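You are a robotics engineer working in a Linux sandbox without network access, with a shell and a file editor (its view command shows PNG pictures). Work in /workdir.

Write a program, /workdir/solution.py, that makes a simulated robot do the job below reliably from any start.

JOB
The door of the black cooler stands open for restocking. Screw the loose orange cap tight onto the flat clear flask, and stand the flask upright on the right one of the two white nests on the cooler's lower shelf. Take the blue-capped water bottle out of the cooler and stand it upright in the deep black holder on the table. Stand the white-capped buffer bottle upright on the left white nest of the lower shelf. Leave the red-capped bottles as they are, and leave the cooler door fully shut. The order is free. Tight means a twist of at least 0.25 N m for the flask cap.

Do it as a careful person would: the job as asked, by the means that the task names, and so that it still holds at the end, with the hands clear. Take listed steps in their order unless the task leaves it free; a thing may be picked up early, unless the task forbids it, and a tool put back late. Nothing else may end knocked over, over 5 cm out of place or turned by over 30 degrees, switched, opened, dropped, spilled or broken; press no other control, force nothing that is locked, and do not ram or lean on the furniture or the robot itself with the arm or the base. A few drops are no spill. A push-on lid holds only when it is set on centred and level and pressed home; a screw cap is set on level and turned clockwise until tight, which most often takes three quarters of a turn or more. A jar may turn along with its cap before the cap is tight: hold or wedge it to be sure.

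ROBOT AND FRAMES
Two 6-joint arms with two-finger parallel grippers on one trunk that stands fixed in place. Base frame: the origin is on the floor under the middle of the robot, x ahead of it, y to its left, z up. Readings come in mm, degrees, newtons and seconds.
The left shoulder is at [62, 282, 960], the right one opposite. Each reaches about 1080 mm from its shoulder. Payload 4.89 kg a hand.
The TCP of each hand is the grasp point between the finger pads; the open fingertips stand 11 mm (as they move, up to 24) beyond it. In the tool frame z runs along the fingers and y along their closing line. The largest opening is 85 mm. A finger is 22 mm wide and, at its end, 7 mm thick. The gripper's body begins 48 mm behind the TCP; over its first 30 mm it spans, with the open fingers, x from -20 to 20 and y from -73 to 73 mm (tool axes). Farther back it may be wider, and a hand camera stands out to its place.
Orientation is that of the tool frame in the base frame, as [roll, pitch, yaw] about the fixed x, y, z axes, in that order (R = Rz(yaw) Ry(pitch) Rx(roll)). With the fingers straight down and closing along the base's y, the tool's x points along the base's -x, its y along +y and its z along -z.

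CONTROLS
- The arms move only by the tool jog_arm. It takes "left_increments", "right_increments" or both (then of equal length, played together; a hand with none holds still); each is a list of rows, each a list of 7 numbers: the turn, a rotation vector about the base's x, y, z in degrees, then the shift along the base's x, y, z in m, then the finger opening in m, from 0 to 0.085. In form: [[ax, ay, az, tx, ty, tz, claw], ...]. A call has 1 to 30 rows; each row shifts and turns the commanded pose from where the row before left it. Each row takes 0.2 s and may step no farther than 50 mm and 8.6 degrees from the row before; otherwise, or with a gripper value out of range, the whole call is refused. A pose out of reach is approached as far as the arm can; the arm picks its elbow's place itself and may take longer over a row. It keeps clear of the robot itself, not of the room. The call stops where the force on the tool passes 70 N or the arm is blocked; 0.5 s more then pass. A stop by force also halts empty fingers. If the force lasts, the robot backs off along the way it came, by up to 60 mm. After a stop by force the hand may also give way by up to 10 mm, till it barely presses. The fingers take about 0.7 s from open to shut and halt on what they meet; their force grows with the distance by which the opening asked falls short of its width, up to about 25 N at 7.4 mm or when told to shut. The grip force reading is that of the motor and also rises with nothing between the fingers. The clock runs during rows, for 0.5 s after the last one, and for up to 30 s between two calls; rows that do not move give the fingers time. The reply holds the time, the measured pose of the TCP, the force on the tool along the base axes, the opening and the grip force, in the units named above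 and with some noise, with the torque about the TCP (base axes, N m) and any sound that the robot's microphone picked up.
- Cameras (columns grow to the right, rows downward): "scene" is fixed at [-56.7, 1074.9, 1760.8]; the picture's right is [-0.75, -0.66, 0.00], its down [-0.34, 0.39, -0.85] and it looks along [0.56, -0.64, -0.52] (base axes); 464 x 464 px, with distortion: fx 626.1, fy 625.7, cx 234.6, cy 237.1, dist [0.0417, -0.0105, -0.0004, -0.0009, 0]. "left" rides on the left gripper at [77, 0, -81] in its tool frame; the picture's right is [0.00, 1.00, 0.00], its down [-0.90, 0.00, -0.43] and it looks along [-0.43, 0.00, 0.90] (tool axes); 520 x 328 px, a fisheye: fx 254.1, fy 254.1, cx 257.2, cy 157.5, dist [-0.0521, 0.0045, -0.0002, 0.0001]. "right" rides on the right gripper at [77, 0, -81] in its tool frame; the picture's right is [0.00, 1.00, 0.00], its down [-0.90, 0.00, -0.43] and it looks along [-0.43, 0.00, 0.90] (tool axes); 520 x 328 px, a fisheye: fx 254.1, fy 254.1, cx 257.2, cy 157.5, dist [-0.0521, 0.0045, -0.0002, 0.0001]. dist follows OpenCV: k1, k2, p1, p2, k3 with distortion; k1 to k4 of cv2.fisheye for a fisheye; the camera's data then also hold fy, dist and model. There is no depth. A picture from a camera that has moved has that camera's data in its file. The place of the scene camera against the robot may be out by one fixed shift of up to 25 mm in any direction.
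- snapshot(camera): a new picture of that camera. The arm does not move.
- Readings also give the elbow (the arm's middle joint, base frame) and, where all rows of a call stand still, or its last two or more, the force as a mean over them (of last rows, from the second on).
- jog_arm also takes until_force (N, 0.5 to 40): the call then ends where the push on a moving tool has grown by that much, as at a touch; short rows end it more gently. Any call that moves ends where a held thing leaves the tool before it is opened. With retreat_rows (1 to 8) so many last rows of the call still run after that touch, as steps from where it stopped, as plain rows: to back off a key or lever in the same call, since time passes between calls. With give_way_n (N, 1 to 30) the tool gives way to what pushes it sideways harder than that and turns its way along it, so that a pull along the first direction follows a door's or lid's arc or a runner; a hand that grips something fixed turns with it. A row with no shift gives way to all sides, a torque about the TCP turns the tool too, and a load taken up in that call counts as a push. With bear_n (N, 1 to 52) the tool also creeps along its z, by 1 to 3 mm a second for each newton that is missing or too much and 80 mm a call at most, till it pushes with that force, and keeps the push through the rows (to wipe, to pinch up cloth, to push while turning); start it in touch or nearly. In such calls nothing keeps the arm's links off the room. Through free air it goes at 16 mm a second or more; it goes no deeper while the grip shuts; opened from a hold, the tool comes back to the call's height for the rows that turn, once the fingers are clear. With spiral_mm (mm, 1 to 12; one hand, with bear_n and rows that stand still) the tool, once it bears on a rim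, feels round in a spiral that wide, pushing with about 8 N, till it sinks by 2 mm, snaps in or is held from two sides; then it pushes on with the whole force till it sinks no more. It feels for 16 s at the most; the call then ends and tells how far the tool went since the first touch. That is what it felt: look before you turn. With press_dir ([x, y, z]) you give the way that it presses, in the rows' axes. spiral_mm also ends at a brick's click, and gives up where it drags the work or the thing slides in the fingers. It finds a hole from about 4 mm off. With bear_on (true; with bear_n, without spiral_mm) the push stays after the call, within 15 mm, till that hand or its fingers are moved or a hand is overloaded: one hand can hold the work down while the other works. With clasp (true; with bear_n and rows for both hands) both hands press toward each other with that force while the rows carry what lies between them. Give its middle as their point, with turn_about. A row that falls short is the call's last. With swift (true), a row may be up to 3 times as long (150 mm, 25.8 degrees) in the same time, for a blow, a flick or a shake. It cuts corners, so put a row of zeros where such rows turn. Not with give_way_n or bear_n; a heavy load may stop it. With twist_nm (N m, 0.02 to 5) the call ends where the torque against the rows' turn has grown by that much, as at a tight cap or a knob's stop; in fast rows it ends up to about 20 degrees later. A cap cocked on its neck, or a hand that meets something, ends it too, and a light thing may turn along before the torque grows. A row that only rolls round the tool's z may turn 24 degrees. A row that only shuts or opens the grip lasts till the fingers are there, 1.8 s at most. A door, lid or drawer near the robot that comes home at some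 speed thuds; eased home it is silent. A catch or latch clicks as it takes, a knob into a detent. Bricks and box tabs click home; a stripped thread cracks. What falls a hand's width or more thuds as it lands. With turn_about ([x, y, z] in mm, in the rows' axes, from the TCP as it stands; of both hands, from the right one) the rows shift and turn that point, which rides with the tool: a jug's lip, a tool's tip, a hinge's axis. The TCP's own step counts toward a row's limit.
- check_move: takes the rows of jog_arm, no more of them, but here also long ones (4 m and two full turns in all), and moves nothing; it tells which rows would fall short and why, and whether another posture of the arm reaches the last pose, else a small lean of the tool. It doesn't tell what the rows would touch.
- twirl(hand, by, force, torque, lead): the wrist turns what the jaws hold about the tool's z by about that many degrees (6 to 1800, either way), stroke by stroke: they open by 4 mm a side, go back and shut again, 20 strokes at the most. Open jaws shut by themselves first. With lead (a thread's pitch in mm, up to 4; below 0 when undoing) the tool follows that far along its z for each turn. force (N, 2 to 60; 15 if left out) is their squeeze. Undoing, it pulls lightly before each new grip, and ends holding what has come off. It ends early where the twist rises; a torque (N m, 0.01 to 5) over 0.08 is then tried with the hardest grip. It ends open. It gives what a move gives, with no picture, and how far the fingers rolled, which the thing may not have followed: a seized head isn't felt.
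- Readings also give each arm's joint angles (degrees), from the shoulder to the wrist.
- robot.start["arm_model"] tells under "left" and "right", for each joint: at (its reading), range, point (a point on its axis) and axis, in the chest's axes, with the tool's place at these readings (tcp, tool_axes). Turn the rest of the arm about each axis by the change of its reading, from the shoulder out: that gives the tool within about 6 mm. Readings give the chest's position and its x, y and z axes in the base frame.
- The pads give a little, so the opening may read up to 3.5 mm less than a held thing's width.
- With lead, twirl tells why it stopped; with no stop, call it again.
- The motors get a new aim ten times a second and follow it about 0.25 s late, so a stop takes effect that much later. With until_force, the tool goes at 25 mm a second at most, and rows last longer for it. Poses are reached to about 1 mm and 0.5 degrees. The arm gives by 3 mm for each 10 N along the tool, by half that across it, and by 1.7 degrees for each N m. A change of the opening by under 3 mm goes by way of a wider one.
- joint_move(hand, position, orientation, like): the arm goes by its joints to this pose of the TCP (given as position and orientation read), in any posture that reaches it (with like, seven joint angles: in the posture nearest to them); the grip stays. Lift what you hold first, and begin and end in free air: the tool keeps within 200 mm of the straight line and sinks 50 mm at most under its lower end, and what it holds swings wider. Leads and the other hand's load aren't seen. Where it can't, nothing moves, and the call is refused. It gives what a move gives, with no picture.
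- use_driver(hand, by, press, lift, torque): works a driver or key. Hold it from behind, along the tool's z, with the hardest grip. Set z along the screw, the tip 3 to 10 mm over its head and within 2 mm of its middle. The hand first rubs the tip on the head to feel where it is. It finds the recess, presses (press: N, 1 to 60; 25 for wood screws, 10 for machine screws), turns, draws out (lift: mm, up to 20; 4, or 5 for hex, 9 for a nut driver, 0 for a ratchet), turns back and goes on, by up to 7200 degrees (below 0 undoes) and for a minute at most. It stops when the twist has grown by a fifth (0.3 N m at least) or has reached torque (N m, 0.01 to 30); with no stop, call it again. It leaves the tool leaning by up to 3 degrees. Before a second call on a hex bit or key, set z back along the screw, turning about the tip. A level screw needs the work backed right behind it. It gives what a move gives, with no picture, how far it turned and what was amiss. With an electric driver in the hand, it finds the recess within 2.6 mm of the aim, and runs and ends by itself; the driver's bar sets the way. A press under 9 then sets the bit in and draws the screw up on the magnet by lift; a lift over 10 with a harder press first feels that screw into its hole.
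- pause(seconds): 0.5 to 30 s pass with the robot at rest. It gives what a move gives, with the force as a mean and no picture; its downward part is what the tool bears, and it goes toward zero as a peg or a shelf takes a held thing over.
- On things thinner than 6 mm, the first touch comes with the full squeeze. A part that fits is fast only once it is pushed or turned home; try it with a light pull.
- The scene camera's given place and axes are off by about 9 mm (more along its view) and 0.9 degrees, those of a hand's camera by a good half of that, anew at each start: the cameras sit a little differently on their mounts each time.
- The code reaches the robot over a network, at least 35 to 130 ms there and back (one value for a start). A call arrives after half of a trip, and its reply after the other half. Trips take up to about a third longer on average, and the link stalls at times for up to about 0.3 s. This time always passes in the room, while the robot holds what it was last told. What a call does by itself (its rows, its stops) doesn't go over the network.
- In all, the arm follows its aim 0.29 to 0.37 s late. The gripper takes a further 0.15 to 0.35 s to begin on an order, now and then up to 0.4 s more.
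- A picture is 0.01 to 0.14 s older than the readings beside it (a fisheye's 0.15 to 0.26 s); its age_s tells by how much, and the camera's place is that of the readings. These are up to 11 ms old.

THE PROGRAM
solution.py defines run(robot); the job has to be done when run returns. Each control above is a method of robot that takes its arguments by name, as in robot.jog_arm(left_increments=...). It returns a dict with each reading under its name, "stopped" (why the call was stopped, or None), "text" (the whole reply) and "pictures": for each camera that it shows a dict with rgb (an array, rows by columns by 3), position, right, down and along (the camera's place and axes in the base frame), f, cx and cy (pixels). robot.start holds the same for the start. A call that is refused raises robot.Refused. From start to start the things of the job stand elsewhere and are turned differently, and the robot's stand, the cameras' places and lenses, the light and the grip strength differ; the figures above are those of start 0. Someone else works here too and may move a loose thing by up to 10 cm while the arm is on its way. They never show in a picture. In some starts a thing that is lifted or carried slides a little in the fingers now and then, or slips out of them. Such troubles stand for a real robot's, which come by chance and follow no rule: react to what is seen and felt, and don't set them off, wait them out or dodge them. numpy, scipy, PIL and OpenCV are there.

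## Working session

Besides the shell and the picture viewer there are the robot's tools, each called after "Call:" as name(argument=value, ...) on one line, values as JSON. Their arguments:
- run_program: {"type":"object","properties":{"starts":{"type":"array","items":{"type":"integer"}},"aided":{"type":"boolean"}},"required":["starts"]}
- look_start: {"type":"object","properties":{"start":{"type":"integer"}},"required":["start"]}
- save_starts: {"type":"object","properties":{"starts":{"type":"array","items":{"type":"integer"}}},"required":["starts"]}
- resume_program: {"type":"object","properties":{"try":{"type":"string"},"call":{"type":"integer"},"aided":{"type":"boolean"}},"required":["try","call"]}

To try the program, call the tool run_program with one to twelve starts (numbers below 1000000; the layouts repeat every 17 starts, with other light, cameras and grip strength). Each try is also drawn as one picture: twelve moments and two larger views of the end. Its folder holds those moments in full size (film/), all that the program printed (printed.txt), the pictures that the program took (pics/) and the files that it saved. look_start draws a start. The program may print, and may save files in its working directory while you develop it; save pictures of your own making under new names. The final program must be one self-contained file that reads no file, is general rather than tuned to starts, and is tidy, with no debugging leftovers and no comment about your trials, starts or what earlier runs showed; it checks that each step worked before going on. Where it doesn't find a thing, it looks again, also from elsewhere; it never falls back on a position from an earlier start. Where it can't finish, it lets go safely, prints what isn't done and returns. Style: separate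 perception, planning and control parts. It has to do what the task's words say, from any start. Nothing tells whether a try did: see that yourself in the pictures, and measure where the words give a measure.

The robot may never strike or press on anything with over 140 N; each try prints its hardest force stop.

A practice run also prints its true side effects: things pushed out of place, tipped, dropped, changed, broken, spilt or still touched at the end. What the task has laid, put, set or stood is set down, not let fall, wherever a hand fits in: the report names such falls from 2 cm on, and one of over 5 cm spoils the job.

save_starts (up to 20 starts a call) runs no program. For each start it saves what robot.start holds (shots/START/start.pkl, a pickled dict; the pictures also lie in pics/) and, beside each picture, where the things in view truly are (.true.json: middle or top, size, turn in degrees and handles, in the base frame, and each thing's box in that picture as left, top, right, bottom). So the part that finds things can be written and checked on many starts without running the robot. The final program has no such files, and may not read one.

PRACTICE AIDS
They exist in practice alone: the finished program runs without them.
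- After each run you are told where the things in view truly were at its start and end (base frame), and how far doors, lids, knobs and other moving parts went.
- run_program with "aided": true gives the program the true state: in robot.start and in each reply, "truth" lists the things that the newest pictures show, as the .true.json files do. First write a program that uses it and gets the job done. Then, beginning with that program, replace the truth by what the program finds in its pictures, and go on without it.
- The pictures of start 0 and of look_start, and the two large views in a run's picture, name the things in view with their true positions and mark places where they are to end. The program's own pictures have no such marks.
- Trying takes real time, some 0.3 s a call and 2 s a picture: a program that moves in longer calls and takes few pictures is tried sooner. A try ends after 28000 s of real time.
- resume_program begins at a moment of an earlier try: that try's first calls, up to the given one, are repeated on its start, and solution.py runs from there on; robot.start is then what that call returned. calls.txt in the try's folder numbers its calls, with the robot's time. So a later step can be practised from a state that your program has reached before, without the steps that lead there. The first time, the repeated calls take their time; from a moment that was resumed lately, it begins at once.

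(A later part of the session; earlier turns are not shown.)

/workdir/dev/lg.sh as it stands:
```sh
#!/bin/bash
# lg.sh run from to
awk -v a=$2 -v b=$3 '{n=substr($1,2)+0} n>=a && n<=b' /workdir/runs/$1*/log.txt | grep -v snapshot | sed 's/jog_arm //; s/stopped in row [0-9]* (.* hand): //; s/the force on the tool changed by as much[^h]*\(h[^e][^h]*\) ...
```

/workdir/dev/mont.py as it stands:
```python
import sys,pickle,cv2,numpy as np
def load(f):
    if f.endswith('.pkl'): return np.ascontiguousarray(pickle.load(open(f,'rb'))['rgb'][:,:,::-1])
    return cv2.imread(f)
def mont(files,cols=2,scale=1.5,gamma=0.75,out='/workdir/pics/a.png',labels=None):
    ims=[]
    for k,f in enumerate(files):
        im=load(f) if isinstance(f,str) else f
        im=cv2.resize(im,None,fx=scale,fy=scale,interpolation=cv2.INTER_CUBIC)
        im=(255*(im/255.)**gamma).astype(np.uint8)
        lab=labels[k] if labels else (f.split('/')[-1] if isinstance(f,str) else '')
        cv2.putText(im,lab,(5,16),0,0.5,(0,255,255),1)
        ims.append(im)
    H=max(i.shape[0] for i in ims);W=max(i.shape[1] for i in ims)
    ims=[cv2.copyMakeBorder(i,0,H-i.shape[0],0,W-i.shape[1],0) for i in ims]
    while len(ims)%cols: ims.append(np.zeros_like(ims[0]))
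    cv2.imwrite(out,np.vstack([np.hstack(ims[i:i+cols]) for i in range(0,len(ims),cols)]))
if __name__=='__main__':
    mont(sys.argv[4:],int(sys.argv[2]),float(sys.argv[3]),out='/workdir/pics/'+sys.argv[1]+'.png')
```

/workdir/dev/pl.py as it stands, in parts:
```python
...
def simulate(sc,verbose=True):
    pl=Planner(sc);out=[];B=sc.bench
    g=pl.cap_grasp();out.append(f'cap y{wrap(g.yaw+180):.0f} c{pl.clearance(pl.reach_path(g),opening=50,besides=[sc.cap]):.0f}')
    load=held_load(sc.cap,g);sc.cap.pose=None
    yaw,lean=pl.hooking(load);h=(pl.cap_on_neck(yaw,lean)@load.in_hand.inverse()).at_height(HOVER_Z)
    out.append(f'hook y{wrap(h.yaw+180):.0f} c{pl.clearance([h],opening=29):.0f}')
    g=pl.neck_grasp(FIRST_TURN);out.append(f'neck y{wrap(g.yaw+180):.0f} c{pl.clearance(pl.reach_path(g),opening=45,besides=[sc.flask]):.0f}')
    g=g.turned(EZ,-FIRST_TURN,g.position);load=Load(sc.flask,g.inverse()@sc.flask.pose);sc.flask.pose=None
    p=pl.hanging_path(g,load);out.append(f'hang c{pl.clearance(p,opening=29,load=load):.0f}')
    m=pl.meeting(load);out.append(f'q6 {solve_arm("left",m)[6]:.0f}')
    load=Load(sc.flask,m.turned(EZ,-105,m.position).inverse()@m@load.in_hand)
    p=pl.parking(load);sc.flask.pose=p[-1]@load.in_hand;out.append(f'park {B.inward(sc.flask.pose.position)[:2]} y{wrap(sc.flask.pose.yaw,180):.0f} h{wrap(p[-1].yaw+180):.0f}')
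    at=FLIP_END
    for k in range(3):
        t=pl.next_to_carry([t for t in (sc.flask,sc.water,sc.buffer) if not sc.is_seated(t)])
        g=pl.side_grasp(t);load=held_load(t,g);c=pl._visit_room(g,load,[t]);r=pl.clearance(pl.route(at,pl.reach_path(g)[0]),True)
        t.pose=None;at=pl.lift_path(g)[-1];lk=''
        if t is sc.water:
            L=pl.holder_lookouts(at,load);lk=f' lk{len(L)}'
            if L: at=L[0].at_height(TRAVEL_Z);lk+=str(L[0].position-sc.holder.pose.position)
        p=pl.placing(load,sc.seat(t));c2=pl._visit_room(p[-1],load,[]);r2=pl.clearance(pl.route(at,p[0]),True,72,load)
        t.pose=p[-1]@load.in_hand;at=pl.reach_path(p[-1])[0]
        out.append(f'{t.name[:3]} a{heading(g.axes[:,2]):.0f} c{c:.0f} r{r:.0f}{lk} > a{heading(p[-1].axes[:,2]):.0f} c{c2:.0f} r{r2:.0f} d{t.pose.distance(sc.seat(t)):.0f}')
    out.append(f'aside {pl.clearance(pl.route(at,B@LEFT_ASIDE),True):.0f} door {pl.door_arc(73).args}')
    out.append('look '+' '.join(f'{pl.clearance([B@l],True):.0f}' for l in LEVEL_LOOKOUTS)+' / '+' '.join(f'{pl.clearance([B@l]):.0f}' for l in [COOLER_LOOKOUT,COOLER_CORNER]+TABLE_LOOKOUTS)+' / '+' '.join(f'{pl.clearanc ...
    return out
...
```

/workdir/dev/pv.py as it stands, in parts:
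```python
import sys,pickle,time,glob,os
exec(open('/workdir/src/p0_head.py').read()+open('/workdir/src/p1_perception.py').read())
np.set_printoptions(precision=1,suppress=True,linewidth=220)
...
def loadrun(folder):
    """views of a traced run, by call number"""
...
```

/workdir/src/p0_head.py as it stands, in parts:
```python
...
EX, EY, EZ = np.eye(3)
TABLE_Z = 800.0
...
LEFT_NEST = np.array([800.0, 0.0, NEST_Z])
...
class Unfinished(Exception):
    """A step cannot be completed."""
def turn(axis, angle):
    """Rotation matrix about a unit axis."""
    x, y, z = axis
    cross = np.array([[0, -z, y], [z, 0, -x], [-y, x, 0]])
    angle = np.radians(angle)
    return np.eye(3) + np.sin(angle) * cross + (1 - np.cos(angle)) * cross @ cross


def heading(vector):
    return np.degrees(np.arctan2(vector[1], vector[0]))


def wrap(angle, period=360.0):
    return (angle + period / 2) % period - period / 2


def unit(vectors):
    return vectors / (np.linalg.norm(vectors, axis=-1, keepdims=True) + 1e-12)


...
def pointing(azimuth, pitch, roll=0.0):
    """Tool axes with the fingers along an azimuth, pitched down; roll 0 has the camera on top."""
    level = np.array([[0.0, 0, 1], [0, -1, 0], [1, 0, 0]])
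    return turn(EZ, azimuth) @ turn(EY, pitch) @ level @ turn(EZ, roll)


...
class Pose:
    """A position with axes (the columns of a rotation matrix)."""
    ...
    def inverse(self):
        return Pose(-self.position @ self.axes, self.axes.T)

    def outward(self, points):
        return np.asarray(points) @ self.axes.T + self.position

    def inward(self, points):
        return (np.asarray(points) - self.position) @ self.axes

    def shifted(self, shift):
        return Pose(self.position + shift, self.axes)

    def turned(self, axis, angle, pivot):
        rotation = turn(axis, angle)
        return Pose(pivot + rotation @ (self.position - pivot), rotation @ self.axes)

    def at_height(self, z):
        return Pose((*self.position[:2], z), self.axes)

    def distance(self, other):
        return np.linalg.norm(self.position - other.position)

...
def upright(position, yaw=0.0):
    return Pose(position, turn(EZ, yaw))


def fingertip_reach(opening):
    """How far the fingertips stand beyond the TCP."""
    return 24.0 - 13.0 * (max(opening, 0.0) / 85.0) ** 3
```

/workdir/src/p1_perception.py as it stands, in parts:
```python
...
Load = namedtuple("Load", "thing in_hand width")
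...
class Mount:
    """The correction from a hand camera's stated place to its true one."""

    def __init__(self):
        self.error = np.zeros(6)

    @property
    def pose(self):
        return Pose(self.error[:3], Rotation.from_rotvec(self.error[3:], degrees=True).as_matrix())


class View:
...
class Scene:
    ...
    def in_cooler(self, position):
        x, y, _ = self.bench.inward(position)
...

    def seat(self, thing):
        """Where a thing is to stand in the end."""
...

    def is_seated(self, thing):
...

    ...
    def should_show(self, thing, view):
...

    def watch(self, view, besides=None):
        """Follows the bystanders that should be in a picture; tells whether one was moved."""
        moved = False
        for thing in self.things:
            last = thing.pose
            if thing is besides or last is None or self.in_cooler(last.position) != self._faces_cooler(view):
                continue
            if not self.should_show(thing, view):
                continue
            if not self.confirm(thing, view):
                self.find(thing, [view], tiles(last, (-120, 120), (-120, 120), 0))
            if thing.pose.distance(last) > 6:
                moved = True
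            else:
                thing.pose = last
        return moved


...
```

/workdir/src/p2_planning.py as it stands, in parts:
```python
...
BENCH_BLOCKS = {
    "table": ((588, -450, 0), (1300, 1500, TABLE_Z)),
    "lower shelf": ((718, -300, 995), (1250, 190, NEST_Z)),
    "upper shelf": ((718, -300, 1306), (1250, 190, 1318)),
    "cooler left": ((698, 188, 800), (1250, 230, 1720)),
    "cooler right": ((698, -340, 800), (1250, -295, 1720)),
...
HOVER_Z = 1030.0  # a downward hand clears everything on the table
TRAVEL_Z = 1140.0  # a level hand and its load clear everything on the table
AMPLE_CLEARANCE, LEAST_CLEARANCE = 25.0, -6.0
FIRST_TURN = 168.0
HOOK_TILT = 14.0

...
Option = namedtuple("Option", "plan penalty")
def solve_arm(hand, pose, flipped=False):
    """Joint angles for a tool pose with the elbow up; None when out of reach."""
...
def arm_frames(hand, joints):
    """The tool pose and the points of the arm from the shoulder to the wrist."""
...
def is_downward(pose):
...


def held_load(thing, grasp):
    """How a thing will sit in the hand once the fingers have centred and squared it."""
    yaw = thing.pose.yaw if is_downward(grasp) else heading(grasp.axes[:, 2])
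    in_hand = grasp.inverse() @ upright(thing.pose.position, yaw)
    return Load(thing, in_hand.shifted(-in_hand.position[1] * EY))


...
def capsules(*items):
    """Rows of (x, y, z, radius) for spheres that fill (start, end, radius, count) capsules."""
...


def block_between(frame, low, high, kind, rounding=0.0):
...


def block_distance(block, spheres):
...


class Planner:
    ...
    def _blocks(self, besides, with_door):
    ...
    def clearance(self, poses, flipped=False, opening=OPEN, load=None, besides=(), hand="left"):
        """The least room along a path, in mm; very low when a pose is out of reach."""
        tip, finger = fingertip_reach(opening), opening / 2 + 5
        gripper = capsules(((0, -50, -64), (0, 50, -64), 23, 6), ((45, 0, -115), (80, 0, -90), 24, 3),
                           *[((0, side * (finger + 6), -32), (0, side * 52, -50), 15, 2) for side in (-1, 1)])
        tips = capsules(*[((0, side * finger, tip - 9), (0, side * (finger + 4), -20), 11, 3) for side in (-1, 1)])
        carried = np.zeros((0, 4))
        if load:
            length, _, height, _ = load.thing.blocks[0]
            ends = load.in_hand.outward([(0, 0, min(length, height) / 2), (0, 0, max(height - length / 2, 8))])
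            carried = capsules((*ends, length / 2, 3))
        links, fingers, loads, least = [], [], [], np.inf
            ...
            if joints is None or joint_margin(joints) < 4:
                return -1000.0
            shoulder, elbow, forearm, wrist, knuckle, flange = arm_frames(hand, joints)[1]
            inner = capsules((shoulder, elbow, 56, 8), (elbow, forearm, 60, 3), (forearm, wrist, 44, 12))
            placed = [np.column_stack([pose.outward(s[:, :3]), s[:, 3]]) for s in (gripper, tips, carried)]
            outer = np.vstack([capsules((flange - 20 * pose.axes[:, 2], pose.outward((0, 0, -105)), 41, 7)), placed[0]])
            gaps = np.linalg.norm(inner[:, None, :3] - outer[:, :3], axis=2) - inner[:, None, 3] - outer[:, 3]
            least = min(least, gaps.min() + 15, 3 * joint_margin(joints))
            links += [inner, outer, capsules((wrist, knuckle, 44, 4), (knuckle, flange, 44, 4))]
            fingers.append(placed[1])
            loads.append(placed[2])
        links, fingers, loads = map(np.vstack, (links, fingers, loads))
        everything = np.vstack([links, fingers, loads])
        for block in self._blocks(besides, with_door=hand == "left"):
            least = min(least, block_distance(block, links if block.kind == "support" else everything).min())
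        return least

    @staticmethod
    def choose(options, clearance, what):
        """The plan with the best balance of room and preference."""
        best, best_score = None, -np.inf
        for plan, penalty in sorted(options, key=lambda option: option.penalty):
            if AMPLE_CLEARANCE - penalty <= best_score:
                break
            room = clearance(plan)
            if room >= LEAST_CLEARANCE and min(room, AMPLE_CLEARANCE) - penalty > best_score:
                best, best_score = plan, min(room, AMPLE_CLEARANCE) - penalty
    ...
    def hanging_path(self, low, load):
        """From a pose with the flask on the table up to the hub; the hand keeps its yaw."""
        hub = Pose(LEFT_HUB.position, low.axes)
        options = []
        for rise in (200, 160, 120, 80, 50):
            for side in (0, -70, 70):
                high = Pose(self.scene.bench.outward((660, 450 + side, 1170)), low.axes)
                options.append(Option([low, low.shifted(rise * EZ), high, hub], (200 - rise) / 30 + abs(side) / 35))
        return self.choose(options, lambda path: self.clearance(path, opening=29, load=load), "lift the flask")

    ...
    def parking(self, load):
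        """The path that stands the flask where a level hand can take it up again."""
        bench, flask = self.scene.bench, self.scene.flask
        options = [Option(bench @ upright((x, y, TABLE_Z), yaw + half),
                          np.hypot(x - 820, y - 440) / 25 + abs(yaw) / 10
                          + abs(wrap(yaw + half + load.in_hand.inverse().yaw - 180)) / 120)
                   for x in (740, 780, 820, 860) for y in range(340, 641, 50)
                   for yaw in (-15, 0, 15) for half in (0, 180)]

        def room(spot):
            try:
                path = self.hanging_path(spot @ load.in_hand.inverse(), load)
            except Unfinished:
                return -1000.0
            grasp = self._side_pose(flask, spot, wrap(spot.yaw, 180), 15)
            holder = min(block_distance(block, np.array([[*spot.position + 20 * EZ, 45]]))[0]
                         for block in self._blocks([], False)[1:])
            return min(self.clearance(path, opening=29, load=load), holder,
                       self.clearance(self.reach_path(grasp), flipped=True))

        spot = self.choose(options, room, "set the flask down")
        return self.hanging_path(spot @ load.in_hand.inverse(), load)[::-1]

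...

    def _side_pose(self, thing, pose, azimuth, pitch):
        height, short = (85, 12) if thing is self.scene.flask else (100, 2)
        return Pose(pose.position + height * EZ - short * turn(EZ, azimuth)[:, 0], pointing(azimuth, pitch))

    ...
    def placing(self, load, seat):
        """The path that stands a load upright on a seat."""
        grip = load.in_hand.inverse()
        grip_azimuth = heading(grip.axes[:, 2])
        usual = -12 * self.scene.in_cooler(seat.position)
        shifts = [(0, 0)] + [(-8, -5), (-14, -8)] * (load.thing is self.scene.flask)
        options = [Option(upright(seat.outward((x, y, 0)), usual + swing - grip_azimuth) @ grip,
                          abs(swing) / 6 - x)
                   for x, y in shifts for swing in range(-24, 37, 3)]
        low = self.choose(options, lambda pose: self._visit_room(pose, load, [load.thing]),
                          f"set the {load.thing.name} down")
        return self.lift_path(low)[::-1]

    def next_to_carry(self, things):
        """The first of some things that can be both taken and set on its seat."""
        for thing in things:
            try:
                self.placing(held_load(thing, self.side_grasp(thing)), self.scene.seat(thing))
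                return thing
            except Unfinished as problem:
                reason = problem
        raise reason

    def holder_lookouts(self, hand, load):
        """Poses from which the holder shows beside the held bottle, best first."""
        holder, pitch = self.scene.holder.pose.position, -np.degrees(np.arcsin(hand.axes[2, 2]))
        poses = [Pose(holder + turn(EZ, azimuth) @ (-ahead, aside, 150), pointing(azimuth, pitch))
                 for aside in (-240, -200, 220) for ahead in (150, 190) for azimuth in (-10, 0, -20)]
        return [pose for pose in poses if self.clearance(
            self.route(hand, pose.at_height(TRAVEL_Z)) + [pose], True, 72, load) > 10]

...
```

View /workdir/start0/pics/000_scene.png

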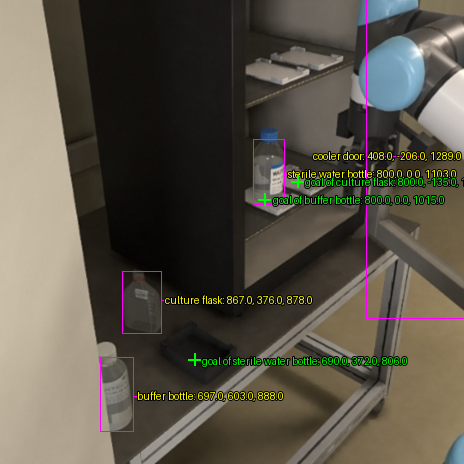

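```bash
cd /workdir/dev; ./lg.sh 020_start13 98 114; echo; ./lg.sh 020_start12 138 160; echo; ./lg.sh 020_start15 94 108; echo; ./lg.sh 020_start15 14 60
```

```text
[98 234s] _take l [746.2, 392.4, 1140.3] w 85.1 F [1.0, -0.1, -0.2] T [-0.02, 0.0, -0.01] 
[99 234s]    find flask True q 0.98 guesses 1 err [0.6 0.1 0.  0. ]
[100 237s] _take l [746.0, 392.3, 911.7] w 85.1 F [0.3, -0.3, -0.2] T [-0.02, -0.01, -0.01] 
[101 237s]    find flask True q 0.98 guesses 1 err [0.9 0.3 0.  0.1]
[102 239s] _take l [793.2, 393.5, 901.4] w 85.1 F [0.0, -1.1, 0.2] T [0.01, 0.01, 0.01] 
[103 240s] _take l [794.9, 390.8, 899.6] w 85.1 F [-0.4, 0.4, 0.2] T [-0.02, 0.01, 0.0] 
[104 240s]    find flask True q 0.96 guesses 1 err [0.2 0.1 0.  0.1]
[105 243s] _take {'until_force': 8} l [847.4, 390.8, 884.3] w 85.1 F [0.8, 0.4, -0.3] T [0.02, -0.03, 0.01] 
[106 246s] _take l [847.4, 390.9, 884.3] w 38.4 F [-0.5, 0.3, -0.3] T [0.01, 0.02, 0.01] 
[107 248s] _lift l [848.5, 390.1, 945.3] w 24.3 F [-0.2, -0.8, -0.8] T [-0.03, 0.02, -0.01] 
[107 248s] SLID _lift orange cap [67. -0. -6.] -> [22.  0. -2.] tilt 0 -> 10 z 967.0
[107 248s] SLID _lift flask [-3. -0. 13.] -> [-44.  -0.  29.] tilt 0 -> 10 z 895.0
[108 250s] _lift l [845.6, 391.3, 1139.2] w 24.3 F [0.3, -0.4, 0.0] T [0.0, 0.02, 0.0] 
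[109 256s] _travel l [620.4, -96.7, 1131.1] w 24.3 F [0.3, 0.5, 0.1] T [0.02, 0.02, 0.0] 
[110 257s] _set_down l [619.7, -95.9, 1128.5] w 24.3 F [-0.1, -0.3, -1.0] T [0.0, 0.01, 0.04] 
[111 257s]     in_hand flask change [-45.3   0.    5.6] tilt 0.2 err [-11.2   2.2  -1. ] true tilt 10 yaw err 1.8
[111 257s]    find water bottle True q 0.98 guesses 1 err [ 0.  1.  0. -0.]
[112 260s] _set_down l [776.4, -129.1, 1134.8] w 28.1 F [-12.5, -3.5, 20.2] T [0.01, 2.37, 0.4] 
[112 260s] SLID _set_down orange cap [22.  0. -1.] -> [21. -1. 21.] tilt 9 -> 45 z 1148.0
[112 260s] SLID _set_down flask [-44.  -0.  29.] -> [-45.   0. -11.] tilt 10 -> 45 z 1096.0
[113 262s] _set_down l [741.7, -144.5, 1042.2] w 29.7 F [18.8, -24.2, 117.0] T [-0.24, -1.65, -0.6] the force on the tool passed its limit at 480 N (the reading
[113 262s] STOP _set_down the force on the tool passed its limit at 480 N (the readings are from after the
[113 262s] SLID _set_down orange cap [21. -1. 21.] -> [ 2. -0. 23.] tilt 45 -> 82 z 1030.0
[113 262s] SLID _set_down flask [-45.   0. -11.] -> [-51.   0. -29.] tilt 45 -> 82 z 1020.0
[114 263s] _travel l [757.9, -159.9, 1056.3] w 28.2 F [-1.1, 1.1, 2.5] T [0.06, 0.09, -0.02] the arm was blocked (forearm on something outside); the comm heard: thud
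[114 263s] STOP _travel the arm was blocked (forearm on something outside); the commanded pose is now th
[114 263s] THUD _travel

[138 300s] _release l [584.3, 354.3, 1139.2] w 85.2 F [-0.6, 0.5, -1.5] T [-0.01, 0.02, 0.02] 
[139 303s] _travel l [674.4, 553.0, 1141.3] w 85.2 F [0.6, -0.6, 0.6] T [0.01, -0.05, 0.01] 
[140 304s] _take l [676.3, 551.5, 1139.7] w 85.2 F [1.5, -0.4, -0.2] T [-0.03, 0.03, -0.02] 
[141 304s]    find buffer bottle True q 0.87 guesses 1 err [ 1.7 -0.3  0.   0. ]
[142 307s] _take l [677.1, 551.6, 917.4] w 85.2 F [-0.1, 0.4, -0.8] T [-0.03, -0.06, -0.04] 
[143 307s]    find buffer bottle True q 0.84 guesses 1 err [ 0.4 -0.2  0.   0. ]
[144 308s] _take l [725.4, 555.2, 907.6] w 85.2 F [0.0, 0.1, 0.0] T [0.01, 0.01, 0.02] 
[145 308s]    find buffer bottle True q 0.88 guesses 1 err [-0.   0.4  0.   0. ]
[146 311s] _take {'until_force': 8} l [779.7, 560.3, 901.8] w 85.2 F [0.3, -0.7, -0.1] T [0.0, 0.02, 0.0] 
[147 314s] _take l [779.7, 560.0, 901.8] w 73.1 F [-0.4, -0.3, -0.4] T [0.02, -0.02, 0.05] 
[148 316s] _lift l [779.5, 559.8, 962.0] w 39.5 F [-0.5, 0.4, -0.6] T [0.08, 0.02, 0.02] 
[149 319s] _lift l [779.8, 560.8, 1141.9] w 39.5 F [-0.3, 0.4, -5.8] T [-0.01, 0.01, -0.04] 
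[150 323s] _travel l [618.1, 39.4, 1145.0] w 38.8 F [0.3, -1.0, -5.7] T [-0.05, -0.01, 0.01] 
[151 324s] _set_down l [619.5, 39.7, 1147.0] w 38.8 F [-0.3, 0.9, -5.3] T [-0.05, 0.02, -0.01] 
[152 324s]     in_hand buffer bottle change [0. 0. 0.] tilt 0.1 err [-0.2 -0.5 59.2] true tilt 2 yaw err -84.2
[152 324s]    find flask True q 0.81 guesses 1 err [  0.9   0.5   0.  -67.2]
[152 324s] BADFIND flask [  0.9   0.5   0.  -67.2] 0.81
[153 327s] _set_down l [796.5, -0.1, 1148.5] w 39.2 F [-7.4, -2.4, 1.2] T [-0.27, 0.87, 0.39] 
[153 327s] SLID _set_down buffer bottle [-72.  -1.  14.] -> [-65.   1. -36.] tilt 2 -> 42 z 1092.0
[154 329s] _set_down l [798.0, 0.0, 1148.4] w 39.6 F [-5.4, -6.4, 3.6] T [-0.64, 1.0, 0.63] 
[155 329s]     in_hand buffer bottle change [0. 0. 0.] tilt 0.9 err [50.3 -8.4 42.6] true tilt 43 yaw err -83.5
[155 329s]    find flask True q 0.85 guesses 1 err [ 0.1 -0.2  0.   1.1]
[156 330s] _set_down {'until_force': 3} l [798.0, -0.1, 1148.7] w 39.0 F [-1.1, -1.4, -2.0] T [-0.18, 0.08, 0.18] TOUCH he c
[157 332s] _set_down l [620.1, 40.1, 1146.7] w 39.1 F [-0.6, -0.3, -5.4] T [-0.05, -0.07, 0.02] 
[157 332s] SLID _set_down buffer bottle [-65.   2. -39.] -> [-79.   0.  10.] tilt 43 -> 9 z 1067.0
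[158 332s]     in_hand buffer bottle change [0. 0. 0.] tilt 0.2 err [ 5.4 -1.  65.9] true tilt 9 yaw err -78.2
[158 332s]    find flask True q 0.81 guesses 1 err [  0.9   0.2   0.  -67.3]
[158 332s] BADFIND flask [  0.9   0.2   0.  -67.3] 0.81
[159 335s] _set_down l [795.9, 0.6, 1147.5] w 38.8 F [-2.7, -1.9, -2.5] T [-0.18, 0.24, 0.21] 
[159 335s] SLID _set_down buffer bottle [-79.   0.  10.] -> [-66.   1. -38.] tilt 9 -> 43 z 1090.0
[160 336s] _set_down l [798.2, 0.4, 1146.7] w 38.8 F [-5.1, -2.4, -1.9] T [-0.31, 0.48, 0.33] 

[94 219s]    find flask True q 0.96 guesses 1 err [ 0.2 -0.7  0.  -0.5]
[95 221s] _take l [795.5, 442.3, 899.5] w 85.6 F [0.5, -0.8, -0.7] T [-0.02, -0.01, -0.01] 
[96 221s]    find flask True q 0.92 guesses 1 err [-0.6 -0.9  0.  -0.3]
[97 224s] _take {'until_force': 8} l [848.1, 439.2, 884.9] w 85.6 F [0.4, -1.4, 0.0] T [-0.01, 0.01, 0.0] 
[98 226s] _take l [848.6, 439.4, 884.9] w 38.2 F [0.0, 0.0, 1.1] T [0.0, 0.04, 0.05] 
[99 228s] _lift l [847.5, 439.0, 945.1] w 38.2 F [0.0, -0.2, -0.8] T [-0.01, 0.02, -0.01] 
[100 231s] _lift l [848.9, 439.8, 1140.0] w 38.2 F [0.2, 0.3, 0.6] T [0.01, 0.0, -0.01] 
[100 231s] SLID _lift orange cap [67.  0. -5.] -> [ 62.   0. -10.] tilt 0 -> 3 z 1203.0
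[101 236s] _travel l [618.7, -96.0, 1129.6] w 38.2 F [0.8, 0.2, -0.6] T [0.0, -0.02, 0.03] 
[101 236s] SLID _travel orange cap [ 62.   0. -10.] -> [ 59.   0. -17.] tilt 3 -> 7 z 1191.0
[102 236s]     in_hand flask change [0. 0. 0.] tilt 0.1 err [ 2.4 -0.   3.7] true tilt 7 yaw err -0.1
[102 236s]    find water bottle True q 0.98 guesses 1 err [1.6 0.1 0.  0. ]
[103 238s] _set_down l [787.5, -133.3, 1128.6] w 38.2 F [-1.3, -0.7, -0.5] T [0.0, 0.01, -0.03] 
[104 238s]     in_hand flask change [-5.7  0.  -7.8] tilt 1.3 err [-8.5  1.5  0.1] true tilt 7 yaw err -0.1
[105 241s] _set_down {'until_force': 3} l [785.9, -136.9, 1118.7] w 38.2 F [0.3, -0.9, -1.2] T [-0.02, 0.05, -0.03] the arm was blocked (forearm on something outside); the comm
[105 241s] STOP _set_down the arm was blocked (forearm on something outside); the commanded pose is now th
[106 247s] _travel l [859.9, 439.6, 1140.3] w 38.2 F [-1.0, 0.1, 0.0] T [-0.03, 0.0, -0.01] 
[107 247s]     in_hand flask change [0. 0. 0.] tilt 0.2 err [-8.2 -0.6  0.8] true tilt 8 yaw err -0.1
[108 249s] _set_down l [859.2, 437.1, 948.2] w 38.2 F [0.3, 0.6, -2.0] T [-0.01, 0.03, -0.02] 

[14 35s] _take l [775.2, 444.2, 1090.6] w 50.5 F [-0.7, 0.2, 0.6] T [0.0, -0.03, 0.0] 
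[15 40s] _travel l [850.5, 498.8, 1028.9] w 50.5 F [-0.2, 0.6, 0.2] T [-0.01, 0.0, -0.02] 
[16 40s]    find orange cap True q 0.99 guesses 1 err [-0.1 -0.3  0.   0. ]
[16 40s]    find flask True q 0.96 guesses 1 err [-0.3 -0.5  0.   0.5]
[17 42s] _take l [849.2, 499.3, 896.7] w 50.5 F [0.9, 0.3, 0.0] T [-0.01, -0.02, -0.01] 
[18 42s]    find orange cap True q 0.98 guesses 1 err [-0.  -0.1  0.   0. ]
[19 46s] _take {'until_force': 8} l [850.6, 499.9, 826.1] w 50.5 F [0.1, 0.1, 0.0] T [-0.05, 0.02, 0.01] 
[20 48s] _take l [851.0, 500.1, 826.1] w 28.5 F [0.1, -0.6, 0.0] T [0.0, -0.01, 0.0] 
[21 49s] _lift l [851.1, 500.1, 885.5] w 28.5 F [0.8, 1.2, -0.2] T [0.04, -0.04, -0.04] 
[22 52s] _lift l [850.1, 499.6, 1031.0] w 28.5 F [-0.6, -0.6, 0.0] T [0.03, 0.01, 0.01] 
[23 56s] _seat_cap l [859.3, 374.2, 1030.6] w 28.0 F [0.0, -0.4, 0.3] T [0.0, -0.02, -0.03] 
[23 56s] SLID _seat_cap orange cap [ 1. -1. 18.] -> [ 1.  0. 30.] tilt 0 -> 0 z 1001.0
[24 56s]     in_hand orange cap change [-1.5  0.  14. ] tilt 0.3 err [ 0.3  1.6 -2. ] true tilt 0 yaw err -81.7
[24 56s]    find flask True q 0.95 guesses 1 err [-0.7 -0.1  0.  -0.1]
[24 56s]    find black holder True q 0.51 guesses 1 err [-0.3  0.   0.  -0.5]
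[25 58s] _hook_cap l [844.7, 372.2, 1006.6] w 28.0 F [0.4, 0.0, 0.0] T [0.01, 0.0, 0.01] 
[26 61s] _hook_cap {'until_force': 2} l [844.6, 371.9, 989.7] w 28.0 F [-0.7, 1.3, 1.1] T [0.03, -0.03, 0.0] TOUCH he 
[27 65s] _hook_cap l [858.1, 372.9, 989.8] w 28.0 F [-0.8, -1.0, -1.2] T [-0.03, 0.0, 0.02] 
[28 67s] _hook_cap {'until_force': 3} l [858.3, 372.4, 983.2] w 28.0 F [0.0, 1.0, 0.4] T [0.02, -0.01, 0.01] TOUCH he c
[28 67s] hook True 0 z -12.9
[29 68s] _seat_cap l [858.3, 372.3, 983.2] w 45.1 F [0.1, -0.1, -0.5] T [-0.03, 0.04, -0.02] 
[30 70s] _seat_cap l [858.4, 372.4, 1030.8] w 45.1 F [-0.6, -0.1, -0.3] T [0.03, 0.02, 0.03] 
[31 73s] _travel l [858.3, 373.1, 1029.9] w 45.1 F [-0.1, 0.4, 0.1] T [0.0, -0.01, 0.01] 
[32 73s]    find flask True q 0.97 guesses 1 err [-0.1  0.5  0.   0.3]
[33 75s] _take l [858.2, 372.9, 996.2] w 45.1 F [-0.1, 1.0, -0.4] T [-0.03, -0.01, 0.01] 
[34 75s]    find flask True q 0.95 guesses 1 err [-0.1  0.5  0.  -0. ]
[35 77s] _take {'until_force': 8} l [857.9, 372.3, 963.2] w 45.1 F [0.7, 0.9, -0.2] T [0.01, 0.02, 0.01] 
[36 79s] _take l [857.9, 372.4, 963.3] w 28.5 F [-0.2, 0.6, 0.3] T [-0.01, 0.03, -0.03] 
[37 83s] _lift_by_cap {'bear_n': 8, 'twist_nm': 0.2} l [858.1, 372.1, 961.3] w 28.5 F [-0.8, 0.6, 8.9] T [-0.01, 0.14, 0.02] 
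[38 85s] _lift_by_cap l [857.5, 371.7, 1016.9] w 28.5 F [-0.8, 1.0, -0.6] T [-0.04, 0.04, -0.01] 
[39 86s] _lift_by_cap l [858.6, 372.1, 1021.2] w 28.5 F [0.5, 0.1, -0.1] T [-0.01, 0.0, -0.03] 
[40 86s]    find flask False q 0.36 guesses 1 err None
[40 86s]     in_hand flask change [0. 0. 0.] tilt 0.0 err [-0.6  0.5 -0.1] true tilt 0 yaw err 2.0
[40 86s]     hanging flask change [0.2 1.3 0. ] tilt 0.5 err [-0.   0.1 -0.1] true tilt 0 yaw err 0.7
[41 91s] _tighten l [498.9, 430.0, 1170.8] w 28.5 F [-0.4, -0.2, -0.1] T [0.0, 0.0, -0.03] 
[42 97s] _tighten l [500.0, 431.0, 1168.9] w 28.5 F [0.8, 0.3, -0.3] T [0.01, 0.0, 0.0] 
[43 100s] _tighten l [269.0, 288.9, 1200.6] w 28.5 F [1.1, 0.0, -0.7] T [0.01, 0.0, -0.02] 
[44 106s] _tighten l [-157.6, 431.0, 1157.2] w 28.5 F [-0.2, 0.5, -0.7] T [0.02, 0.02, 0.0] 
[45 108s] _tighten r [485.4, -437.1, 1229.6] w 75.4 F [-0.5, -0.2, 0.2] T [0.0, 0.01, -0.02] 
[46 110s] _tighten r [299.3, -450.2, 1229.5] w 75.4 F [-0.1, 0.4, 0.2] T [0.01, -0.01, 0.01] 
[47 117s] _tighten r [-121.6, -417.9, 1199.4] w 75.4 F [-0.3, -0.8, 0.7] T [0.05, 0.0, -0.01] 
[48 124s] _tighten r [-377.6, 89.4, 1071.4] w 75.4 F [0.4, -0.6, -0.4] T [0.01, 0.01, 0.01] 
[49 125s] _tighten r [-355.2, 90.8, 1021.1] w 75.4 F [1.2, 0.1, 0.6] T [0.01, -0.03, 0.01] 
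[50 129s] _tighten l [-340.2, 239.9, 1134.3] w 28.5 F [0.6, 0.0, -0.3] T [0.0, 0.0, 0.03] 
[51 129s]     in_hand flask change [0. 0. 0.] tilt 0.3 err [-0.1 -0.4  0. ] true tilt 1 yaw err 1.0
[51 129s] hanging None flask
[52 131s] _tighten l [-339.4, 180.4, 1119.6] w 28.5 F [0.6, 0.4, -0.9] T [0.0, 0.0, 0.0] 
[53 133s] _tighten r [-340.4, 175.4, 1018.4] w 75.4 F [0.0, 0.9, 0.6] T [-0.02, -0.02, 0.03] 
[54 135s] _tighten r [-340.4, 175.3, 1018.5] w 38.8 F [0.2, 0.5, 0.0] T [-0.05, 0.01, -0.01] 
[55 137s] _twist_tight {'twist_nm': 0.6} l [-339.3, 180.8, 1119.8] w 28.5 F [-0.6, 0.9, 0.3] T [0.01, 0.02, 0.03] 
[56 138s] _twist_tight {'twist_nm': 0.6} l [-339.3, 180.8, 1119.6] w 28.5 F [0.0, -0.9, -0.7] T [0.0, 0.0, 0.0] 
[57 140s] _twist_tight {'twist_nm': 0.6} l [-339.3, 180.8, 1119.6] w 28.5 F [0.0, -0.2, -0.1] T [0.01, 0.0, 0.02] 
[58 141s] _twist_tight {'twist_nm': 0.6} l [-339.2, 180.8, 1119.5] w 28.5 F [-1.2, 0.3, -0.3] T [-0.02, 0.0, 0.03] 
[59 143s] _twist_tight {'twist_nm': 0.6} l [-339.2, 180.8, 1119.4] w 28.5 F [1.0, 0.2, -0.4] T [0.0, -0.02, 0.02] 
[60 144s] _twist_tight {'twist_nm': 0.6} l [-339.1, 180.8, 1119.3] w 28.5 F [0.6, 0.5, -1.2] T [-0.04, 0.01, 0.03] 
```

```bash
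cd /workdir/dev; cat > t13.py <<'E'
from pv import *
exec(open('/workdir/src/p2_planning.py').read())
import json
def room(pose,bench,ext=(35,25),r=46):
    j=solve_arm('left',pose,True);s,e,f,w,k,fl=arm_frames('left',j)[1];a=unit(k-w)
    b=block_between(bench,*BENCH_BLOCKS['upper shelf'],'wall')
    return [round(block_distance(b,c).min(),1) for c in (capsules((w-ext[0]*a,k+ext[1]*a,r,30)),capsules((f,w,44,20)),capsules((k,fl,44,10)))],np.round(w-bench.position),np.round(k-bench.position)
V,sc=loadrun('020_start15');v=V[104];bench=Pose(np.array(v.truth['lower left cooler nest']['top'])-LEFT_NEST) if 'lower left cooler nest' in v.truth else None
print(bench.position,v.hand.position,heading(v.hand.axes[:,2]),np.degrees(np.arcsin(v.hand.axes[2,2])))
print(room(v.hand,bench))
print(room(Pose((785.9,-136.9,1118.7),pointing(heading(v.hand.axes[:,2]),16.3)),bench))
for r in sorted(glob.glob('/workdir/runs/020_*')):
    V,sc=loadrun(r);out=[]
    for n,v in V.items():
        if v.load and 'lower left cooler nest' in v.truth and abs(v.hand.axes[2,2])<.5:
            bench=Pose(np.array(v.truth['lower left cooler nest']['top'])-LEFT_NEST)
            if bench.inward(v.hand.position)[0]>750 and bench.inward(v.hand.position)[1]<200: out.append((n,v.load.thing.name[:3],round(heading(v.hand.axes[:,2])),room(v.hand,bench)[0][0]))
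    print(r[-7:],bench.position,out)
E
python3 t13.py; ls ../runs/020_start15 ../runs/020_start15/film; grep -n "^10[3-6]" ../runs/020_start15/calls.txt | cut -c1-400
```

```text
[0. 0. 0.] [ 787.5 -133.3 1128.6] -12.092944824296628 -14.999906468202711
([np.float64(2.3), np.float64(23.0), np.float64(93.4)], array([ 654.,    5., 1287.]), array([ 582., -100., 1287.]))
([np.float64(2.6), np.float64(22.6), np.float64(92.5)], array([ 656.,   -1., 1282.]), array([ 584., -105., 1282.]))
start10 [0. 0. 0.] [(112, 'fla', -12, np.float64(1.9)), (156, 'buf', -12, np.float64(26.0))]
start11 [0. 0. 0.] [(121, 'fla', -6, np.float64(1.6)), (174, 'buf', -12, np.float64(28.4))]
start12 [0. 0. 0.] [(109, 'fla', -12, np.float64(0.6)), (155, 'buf', -12, np.float64(27.3)), (161, 'buf', -12, np.float64(26.3)), (167, 'buf', -12, np.float64(26.6)), (174, 'buf', -12, np.float64(26.0)), (181, 'buf', -11, np.float64(27.3))]
start13 [0. 0. 0.] []
start14 [0. 0. 0.] [(110, 'fla', -12, np.float64(-0.3)), (153, 'buf', -12, np.float64(29.4))]
start15 [0. 0. 0.] [(104, 'fla', -12, np.float64(2.3))]
start16 [0. 0. 0.] [(111, 'fla', -12, np.float64(-2.7)), (157, 'buf', -12, np.float64(32.6))]
start20 [ 0. 50.  0.] [(119, 'fla', -12, np.float64(11.6)), (168, 'buf', -12, np.float64(38.6))]
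../runs/020_start15:
calls.txt
film
film.png
log.txt
pics
printed.txt
solution.py
views.pkl

../runs/020_start15/film:
00_0s.png
01_20s.png
02_42s.png
03_65s.png
04_85s.png
05_97s.png
06_124s.png
07_138s.png
08_164s.png
09_198s.png
10_221s.png
11_261s.png
103:103 238.4 s jog_arm
104:104 238.5 s snapshot
105:105 241.1 s jog_arm
106:106 246.6 s jog_arm
```

```bash
cd /workdir; cp -r src src_020; python3 - <<'P'
import re
def sub(f,a,b,n=1):
    s=open(f).read(); assert s.count(a)>=1,(f,a); assert n==0 or s.count(a)==n,(f,a,s.count(a)); open(f,'w').write(s.replace(a,b))
f='src/p0_head.py'
sub(f,'''    @property
    def tilt(self):
        return np.degrees(np.arccos(np.clip(self.axes[2, 2], -1, 1)))
''','''    @property
    def pitch(self):
        """How far the z axis dips below the level."""
        return -np.degrees(np.arcsin(np.clip(self.axes[2, 2], -1, 1)))
''')
f='src/p1_perception.py'
sub(f,'''            if not self.should_show(thing, view):
                continue
            if not self.confirm''','''            if not self.should_show(thing, view) or thing is self.holder and self.is_seated(self.water):
                continue
            if not self.confirm''')
f='src/p2_planning.py'
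sub(f,'TRAVEL_Z = 1140.0','TRAVEL_Z = 1165.0')
sub(f,'FIRST_TURN = 168.0\n','SIDE_PITCH = 10.0\nFIRST_TURN = 168.0\n')
sub(f,'''    return Load(thing, in_hand.shifted(-in_hand.position[1] * EY))''','''    return Load(thing, in_hand.shifted(-in_hand.position[1] * EY), thing.grip_width)''')
sub(f,'''        tip, finger = fingertip_reach(opening), opening / 2 + 5
''','''        opening = load.width if load else opening
        tip, finger = fingertip_reach(opening), opening / 2 + 5
''')
sub(f,'''            links += [inner, outer, capsules((wrist, knuckle, 44, 4), (knuckle, flange, 44, 4))]''',
'''            across = unit(knuckle - wrist)
            links += [inner, outer, capsules((wrist - 38 * across, knuckle + 25 * across, 47, 8),
                                             (knuckle, flange, 44, 4))]''')
sub(f,'self.clearance(path, opening=29, load=load)','self.clearance(path, load=load)',2)
sub(f,'''            grasp = self._side_pose(flask, spot, wrap(spot.yaw, 180), 15)
            holder = min(block_distance(block, np.array([[*spot.position + 20 * EZ, 45]]))[0]
                         for block in self._blocks([], False)[1:])
            return min(self.clearance(path, load=load), holder,
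                       self.clearance(self.reach_path(grasp), flipped=True))
''','''            grasp = self._side_pose(flask, spot, wrap(spot.yaw, 180))
            return min(self.clearance(path, load=load), self._room_at(spot),
                       self.clearance(self.reach_path(grasp), flipped=True))
''')
sub(f,'''    @staticmethod
    def choose(''','''    def _room_at(self, spot):
        """The room round a thing that stands at a spot of the table."""
        foot = np.array([[*spot.position + 20 * EZ, 45]])
        return min(block_distance(block, foot)[0] for block in self._blocks([], False)[1:])

    @staticmethod
    def choose(''')
sub(f,'''        """The path that stands the flask where a level hand can take it up again."""''','''        """The path that stands a hanging load where a level hand can take it up again."""''')
sub(f,'''"set the flask down")''','''f"set the {load.thing.name} down")''')
a=open(f).read(); i=a.index('    def _side_pose('); j=a.index('    def next_to_carry(')
a=a[:i]+'''    def _grip_height(self, thing):
        return 85 if thing is self.scene.flask else 100

    def _side_pose(self, thing, pose, azimuth):
        position = pose.position + self._grip_height(thing) * EZ - 4 * turn(EZ, azimuth)[:, 0]
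        return Pose(position, pointing(azimuth, SIDE_PITCH))

    def holds_well(self, load):
        """Whether a load sits well enough in the hand to be carried on."""
        grip = load.in_hand.inverse()
        return is_downward(grip) or (grip.position[2] < self._grip_height(load.thing) + 16
                                     and abs(grip.pitch - SIDE_PITCH) < 14)

    def outside(self, pose):
        """A pose drawn level out of the cooler, or raised above the table, to travel from."""
        if is_downward(pose):
            return pose.at_height(max(HOVER_Z, pose.position[2]))
        if not self.scene.in_cooler(pose.outward((0, 0, 120))):
            return pose.at_height(TRAVEL_Z)
        depth = self.scene.bench.inward(pose.position)[0] - 615
        return pose.shifted(-max(depth, 0) * unit(pose.axes[:, 2] * (1, 1, 0)))

    def reach_path(self, grasp):
        """The open hand's way from outside to a grasp, with stops to look from."""
        distances = (np.clip((HOVER_Z - grasp.position[2]) / 2, 0, 70),) if is_downward(grasp) else (105, 55)
        stops = [grasp.shifted(-distance * grasp.axes[:, 2]) for distance in distances]
        return [self.outside(stops[0]), *stops, grasp]

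    def lift_path(self, grasp):
        """The loaded hand's way from a grasp: grasp, just above, outside."""
        above = grasp.shifted((30 if self.scene.in_cooler(grasp.position) else 60) * EZ)
        return [grasp, above, self.outside(above)]

    def route(self, start, end):
        """The level hand's way to an outside pose, round the cooler's corner."""
        sides = [self.scene.bench.inward(pose.position)[1] > 320 for pose in (start, end)]
        corner = self.scene.bench @ Pose((590, 320, TRAVEL_Z), pointing(0, end.pitch))
        return [self.outside(start), *[corner] * (sides[0] != sides[1]), end]

    def _visit_room(self, grasp, load):
        return min(self.clearance(self.reach_path(grasp), flipped=True, besides=[load.thing]),
                   self.clearance(self.lift_path(grasp), flipped=True, load=load, besides=[load.thing]))

    def side_grasp(self, thing):
        flask = thing is self.scene.flask
        usual = wrap(thing.pose.yaw, 180) if flask else -10 * self.scene.in_cooler(thing.pose.position)
        options = [Option(self._side_pose(thing, thing.pose, usual + swing), abs(swing) / (1 if flask else 6))
                   for swing in (range(-12, 13, 4) if flask else range(-40, 56, 5))]
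        return self.choose(options, lambda grasp: self._visit_room(grasp, held_load(thing, grasp)),
                           f"pick up the {thing.name}")

    def placing(self, load, seat):
        """The path that stands a load on a seat; one that has swivelled may keep a slight lean."""
        grip = load.in_hand.inverse()
        usual = -12 * self.scene.in_cooler(seat.position) - heading(grip.axes[:, 2])
        swivel = round(np.clip(grip.pitch - SIDE_PITCH, -7, 7))
        shifts = [(0, 0)] + [(-8, -5), (-14, -8)] * (load.thing is self.scene.flask)
        options = [Option(upright(seat.outward((x, y, 0)), usual + swing)
                          @ grip.turned(grip.axes[:, 1], lean, np.zeros(3)), abs(swing) / 6 + abs(lean) - x)
                   for x, y in shifts for swing in range(-24, 37, 3) for lean in {0, swivel}]
        low = self.choose(options, lambda pose: self._visit_room(pose, load), f"set the {load.thing.name} down")
        return self.lift_path(low)[::-1]

    def stopover(self, load):
        """The path that stands a badly held load on a free spot of the table."""
        spots = [self.scene.bench @ Pose((x, y, TABLE_Z)) for x in range(690, 900, 40) for y in range(320, 661, 40)]
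        for spot in sorted(spots, key=lambda spot: -min(self._room_at(spot), 70) + spot.position[0] / 20):
            with suppress(Unfinished):
                if self._room_at(spot) > 10:
                    return self.placing(load, spot)
        raise Unfinished(f"there is no free spot for the {load.thing.name}")

'''+a[j:]
open(f,'w').write(a)
sub(f,'''        holder, pitch = self.scene.holder.pose.position, -np.degrees(np.arcsin(hand.axes[2, 2]))
        poses = [Pose(holder + turn(EZ, azimuth) @ (-ahead, aside, 150), pointing(azimuth, pitch))''','''        holder = self.scene.holder.pose.position
        poses = [Pose(holder + turn(EZ, azimuth) @ (-ahead, aside, 150), pointing(azimuth, hand.pitch))''')
sub(f,'''+ [pose], True, 72, load) > 10]''','''+ [pose], flipped=True, load=load) > 10]''')
f='dev/pl.py'
sub(f,"load=Load(sc.flask,g.inverse()@sc.flask.pose)","load=Load(sc.flask,g.inverse()@sc.flask.pose,28.5)")
sub(f,"@m@load.in_hand)","@m@load.in_hand,28.5)")
sub(f,"pl._visit_room(g,load,[t])","pl._visit_room(g,load)")
sub(f,"pl._visit_room(p[-1],load,[])","pl._visit_room(p[-1],load)")
sub(f,"        p=pl.placing(load,sc.seat(t));","        so=B.inward(pl.stopover(load)[-1].position)[:2]\n        p=pl.placing(load,sc.seat(t));")
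sub(f,"d{t.pose.distance(sc.seat(t)):.0f}'","d{t.pose.distance(sc.seat(t)):.0f} so{so}'")
P
cd dev; python3 - <<'E'
exec(open('pl.py').read().split("if __name__")[0])
g=Pose((0,0,85),pointing(0,17));print(g.turned(g.axes[:,1],7,np.zeros(3)).pitch)
E
python3 pl.py | cut -d'|' -f6-
```

```text
10.000000000000004Traceback (most recent call last):
  File "/workdir/dev/pl.py", line 47, in <module>
    try: out=simulate(sc)
             ~~~~~~~~^^^^
  File "/workdir/dev/pl.py", line 32, in simulate
    g=pl.side_grasp(t);load=held_load(t,g);c=pl._visit_room(g,load);r=pl.clearance(pl.route(at,pl.reach_path(g)[0]),True)
                                                                                   ~~~~~~~~^^^^^^^^^^^^^^^^^^^^^^^^
  File "<string>", line 987, in route
TypeError: can't multiply sequence by non-int of type 'numpy.bool'
```

```bash
cd /workdir; python3 - <<'P'
f='src/p2_planning.py';s=open(f).read()
s=s.replace('''        return [self.outside(start), *[corner] * (sides[0] != sides[1]), end]''','''        return [self.outside(start), end] if sides[0] == sides[1] else [self.outside(start), corner, end]''')
open(f,'w').write(s)
P
cd dev; python3 pl.py | cut -d'|' -f6-
```

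```text
 park [820. 490.] y15 h-71 | fla a15 c31 r77 > a-12 c12 r39 d0 so[846. 518.] | wat a0 c21 r39 lk16[-189. -210.  150.] > a0 c49 r80 d0 so[846. 518.] | buf a0 c42 r42 > a0 c21 r51 d0 so[686. 560.] | aside 65 door (548, 0.3) | look 81 74 90 43 / 89 92 75 30 72 81 / 92 90 90 5s
 park [820. 440.] y15 h40 | fla a15 c23 r77 > a-12 c12 r39 d0 so[807. 518.] | wat a0 c21 r39 lk15[-189. -210.  150.] > a0 c49 r64 d0 so[807. 518.] | buf a0 c76 r76 > a0 c21 r58 d0 so[686. 520.] | aside 65 door (548, 0.3) | look 81 74 90 43 / 89 92 75 30 72 81 / 92 90 90 6s
 park [820. 440.] y0 h-60 | fla a0 c29 r77 > a-12 c12 r39 d0 so[846. 480.] | wat a0 c21 r39 lk17[-189. -210.  150.] > a0 c49 r71 d0 so[846. 480.] | buf a0 c27 r34 > a0 c21 r27 d0 so[686. 560.] | aside 65 door (548, 0.3) | look 81 74 90 43 / 89 92 75 30 72 81 / 92 90 90 3s
 park [860. 390.] y0 h2 | fla a0 c28 r70 > a-12 c19 r41 d0 so[886. 360.] | wat a0 c14 r40 lk10[-189. -210.  150.] > a0 c49 r82 d0 so[886. 360.] | buf a35 c17 r65 > a-0 c25 r20 d0 so[886. 360.] | aside 75 door (548, 0.3) | look 78 72 91 44 / 89 92 90 38 77 88 / 92 90 90 4s
 park [820. 440.] y0 h-66 | fla a0 c31 r77 > a-12 c23 r41 d0 so[886. 360.] | wat a0 c27 r40 lk18[-189. -210.  150.] > a0 c48 r54 d0 so[886. 360.] | buf a25 c29 r88 > a-0 c27 r29 d0 so[686. 520.] | aside 77 door (548, 0.3) | look 80 74 92 45 / 89 92 84 35 75 86 / 92 90 90 2s
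 park [860. 340.] y0 h31 | fla a0 c28 r38 > a-12 c12 r30 d0 so[847. 598.] | wat a0 c21 r39 lk14[-189. -210.  150.] > a0 c49 r88 d0 so[847. 598.] | buf a25 c29 r55 > a-0 c21 r29 d0 so[686. 600.] | aside 65 door (548, 0.3) | look 81 74 90 43 / 89 92 75 30 72 81 / 92 90 90 6s
 park [820. 490.] y15 h-76 | fla a15 c33 r77 > a-9 c13 r18 d0 so[806. 519.] | wat a0 c24 r18 lk15[-189. -210.  150.] > a0 c49 r75 d0 so[806. 519.] | buf a0 c34 r41 > a0 c25 r34 d0 so[686. 560.] | aside 75 door (548, 0.3) | look 78 72 91 44 / 89 92 90 38 77 88 / 92 90 90 4s
 park [820. 490.] y-0 h43 | fla a-0 c32 r77 > a-12 c14 r32 d0 so[686. 560.] | wat a0 c23 r39 lk8[-189. -210.  150.] > a0 c49 r86 d0 so[686. 560.] | buf a50 c21 r80 > a-0 c23 r27 d0 so[686. 560.] | aside 67 door (500, 0.3) | look 75 69 91 43 / 89 92 92 43 79 91 / 92 90 76 4s
 park [860. 390.] y0 h81 | fla a0 c20 r77 > a-12 c12 r39 d0 so[886. 360.] | wat a0 c21 r39 lk15[-189. -210.  150.] > a0 c49 r88 d0 so[886. 360.] | buf a10 c25 r86 > a-0 c21 r25 d0 so[686. 560.] | aside 65 door (548, 0.3) | look 81 74 90 43 / 89 92 75 30 72 81 / 92 90 90 16s
 park [820. 490.] y15 h42 | fla a15 c26 r77 > a-15 c15 r54 d0 so[846. 518.] | wat a0 c12 r62 lk15[-189. -210.  150.] > a0 c49 r88 d0 so[846. 518.] | buf a0 c39 r39 > a0 c23 r44 d0 so[686. 560.] | aside 72 door (548, 0.22) | look 82 76 91 44 / 89 92 71 27 71 80 / 92 90 90 4s
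 park [860. 440.] y0 h-22 | fla a0 c25 r77 > a-12 c12 r39 d0 so[806. 519.] | wat a5 c25 r39 lk16[-189. -210.  150.] > a0 c49 r77 d0 so[806. 519.] | buf a20 c31 r48 > a-0 c21 r34 d0 so[686. 560.] | aside 65 door (548, 0.3) | look 81 74 90 43 / 89 92 75 30 72 81 / 92 90 90 3s
 park [860. 390.] y15 h-39 | fla a15 c30 r45 > a-9 c12 r17 d0 so[886. 360.] | wat a-10 c25 r17 lk11[-189. -210.  150.] > a-0 c49 r86 d0 so[886. 360.] | buf a15 c11 r74 > a0 c21 r11 d0 so[886. 359.] | aside 65 door (548, 0.3) | look 81 74 90 43 / 89 92 75 30 72 81 / 92 90 90 5s
 park [820. 440.] y15 h48 | fla a15 c20 r77 > a-12 c12 r39 d0 so[886. 360.] | wat a0 c21 r39 lk16[-189. -210.  150.] > a0 c49 r72 d0 so[886. 360.] | buf a15 c28 r88 > a0 c21 r28 d0 so[686. 560.] | aside 65 door (548, 0.3) | look 81 74 90 43 / 89 92 75 30 72 81 / 92 90 90 12s
 park [820. 340.] y0 h4 | fla a0 c31 r44 > a-12 c12 r34 d0 so[886. 360.] | wat a0 c21 r39 lk11[-189. -210.  150.] > a0 c32 r87 d0 so[886. 360.] | buf a0 c26 r74 > a0 c21 r58 d0 so[686. 600.] | aside 65 door (548, 0.3) | look 81 74 90 43 / 89 92 75 30 72 81 / 92 90 90 7s
 park [820. 490.] y15 h61 | fla a15 c26 r77 > a-12 c12 r39 d0 so[846. 519.] | wat a0 c33 r39 lk15[-189. -210.  150.] > a0 c49 r88 d0 so[846. 519.] | buf a5 c35 r39 > a-0 c21 r48 d0 so[686. 560.] | aside 65 door (548, 0.3) | look 81 74 90 43 / 89 92 75 30 72 81 / 92 90 90 5s
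15 [0. 0.] FAIL there is no clear way to set the buffer bottle down 3s
 park [860. 440.] y0 h8 | fla a0 c24 r77 > a-12 c12 r39 d0 so[846. 360.] | wat a0 c0 r39 lk11[-189. -210.  150.] > a0 c49 r87 d0 so[846. 360.] | buf a25 c6 r83 > a-0 c21 r6 d0 so[686. 600.] | aside 65 door (548, 0.3) | look 81 74 90 43 / 89 92 75 30 72 81 / 92 90 90 5s
```

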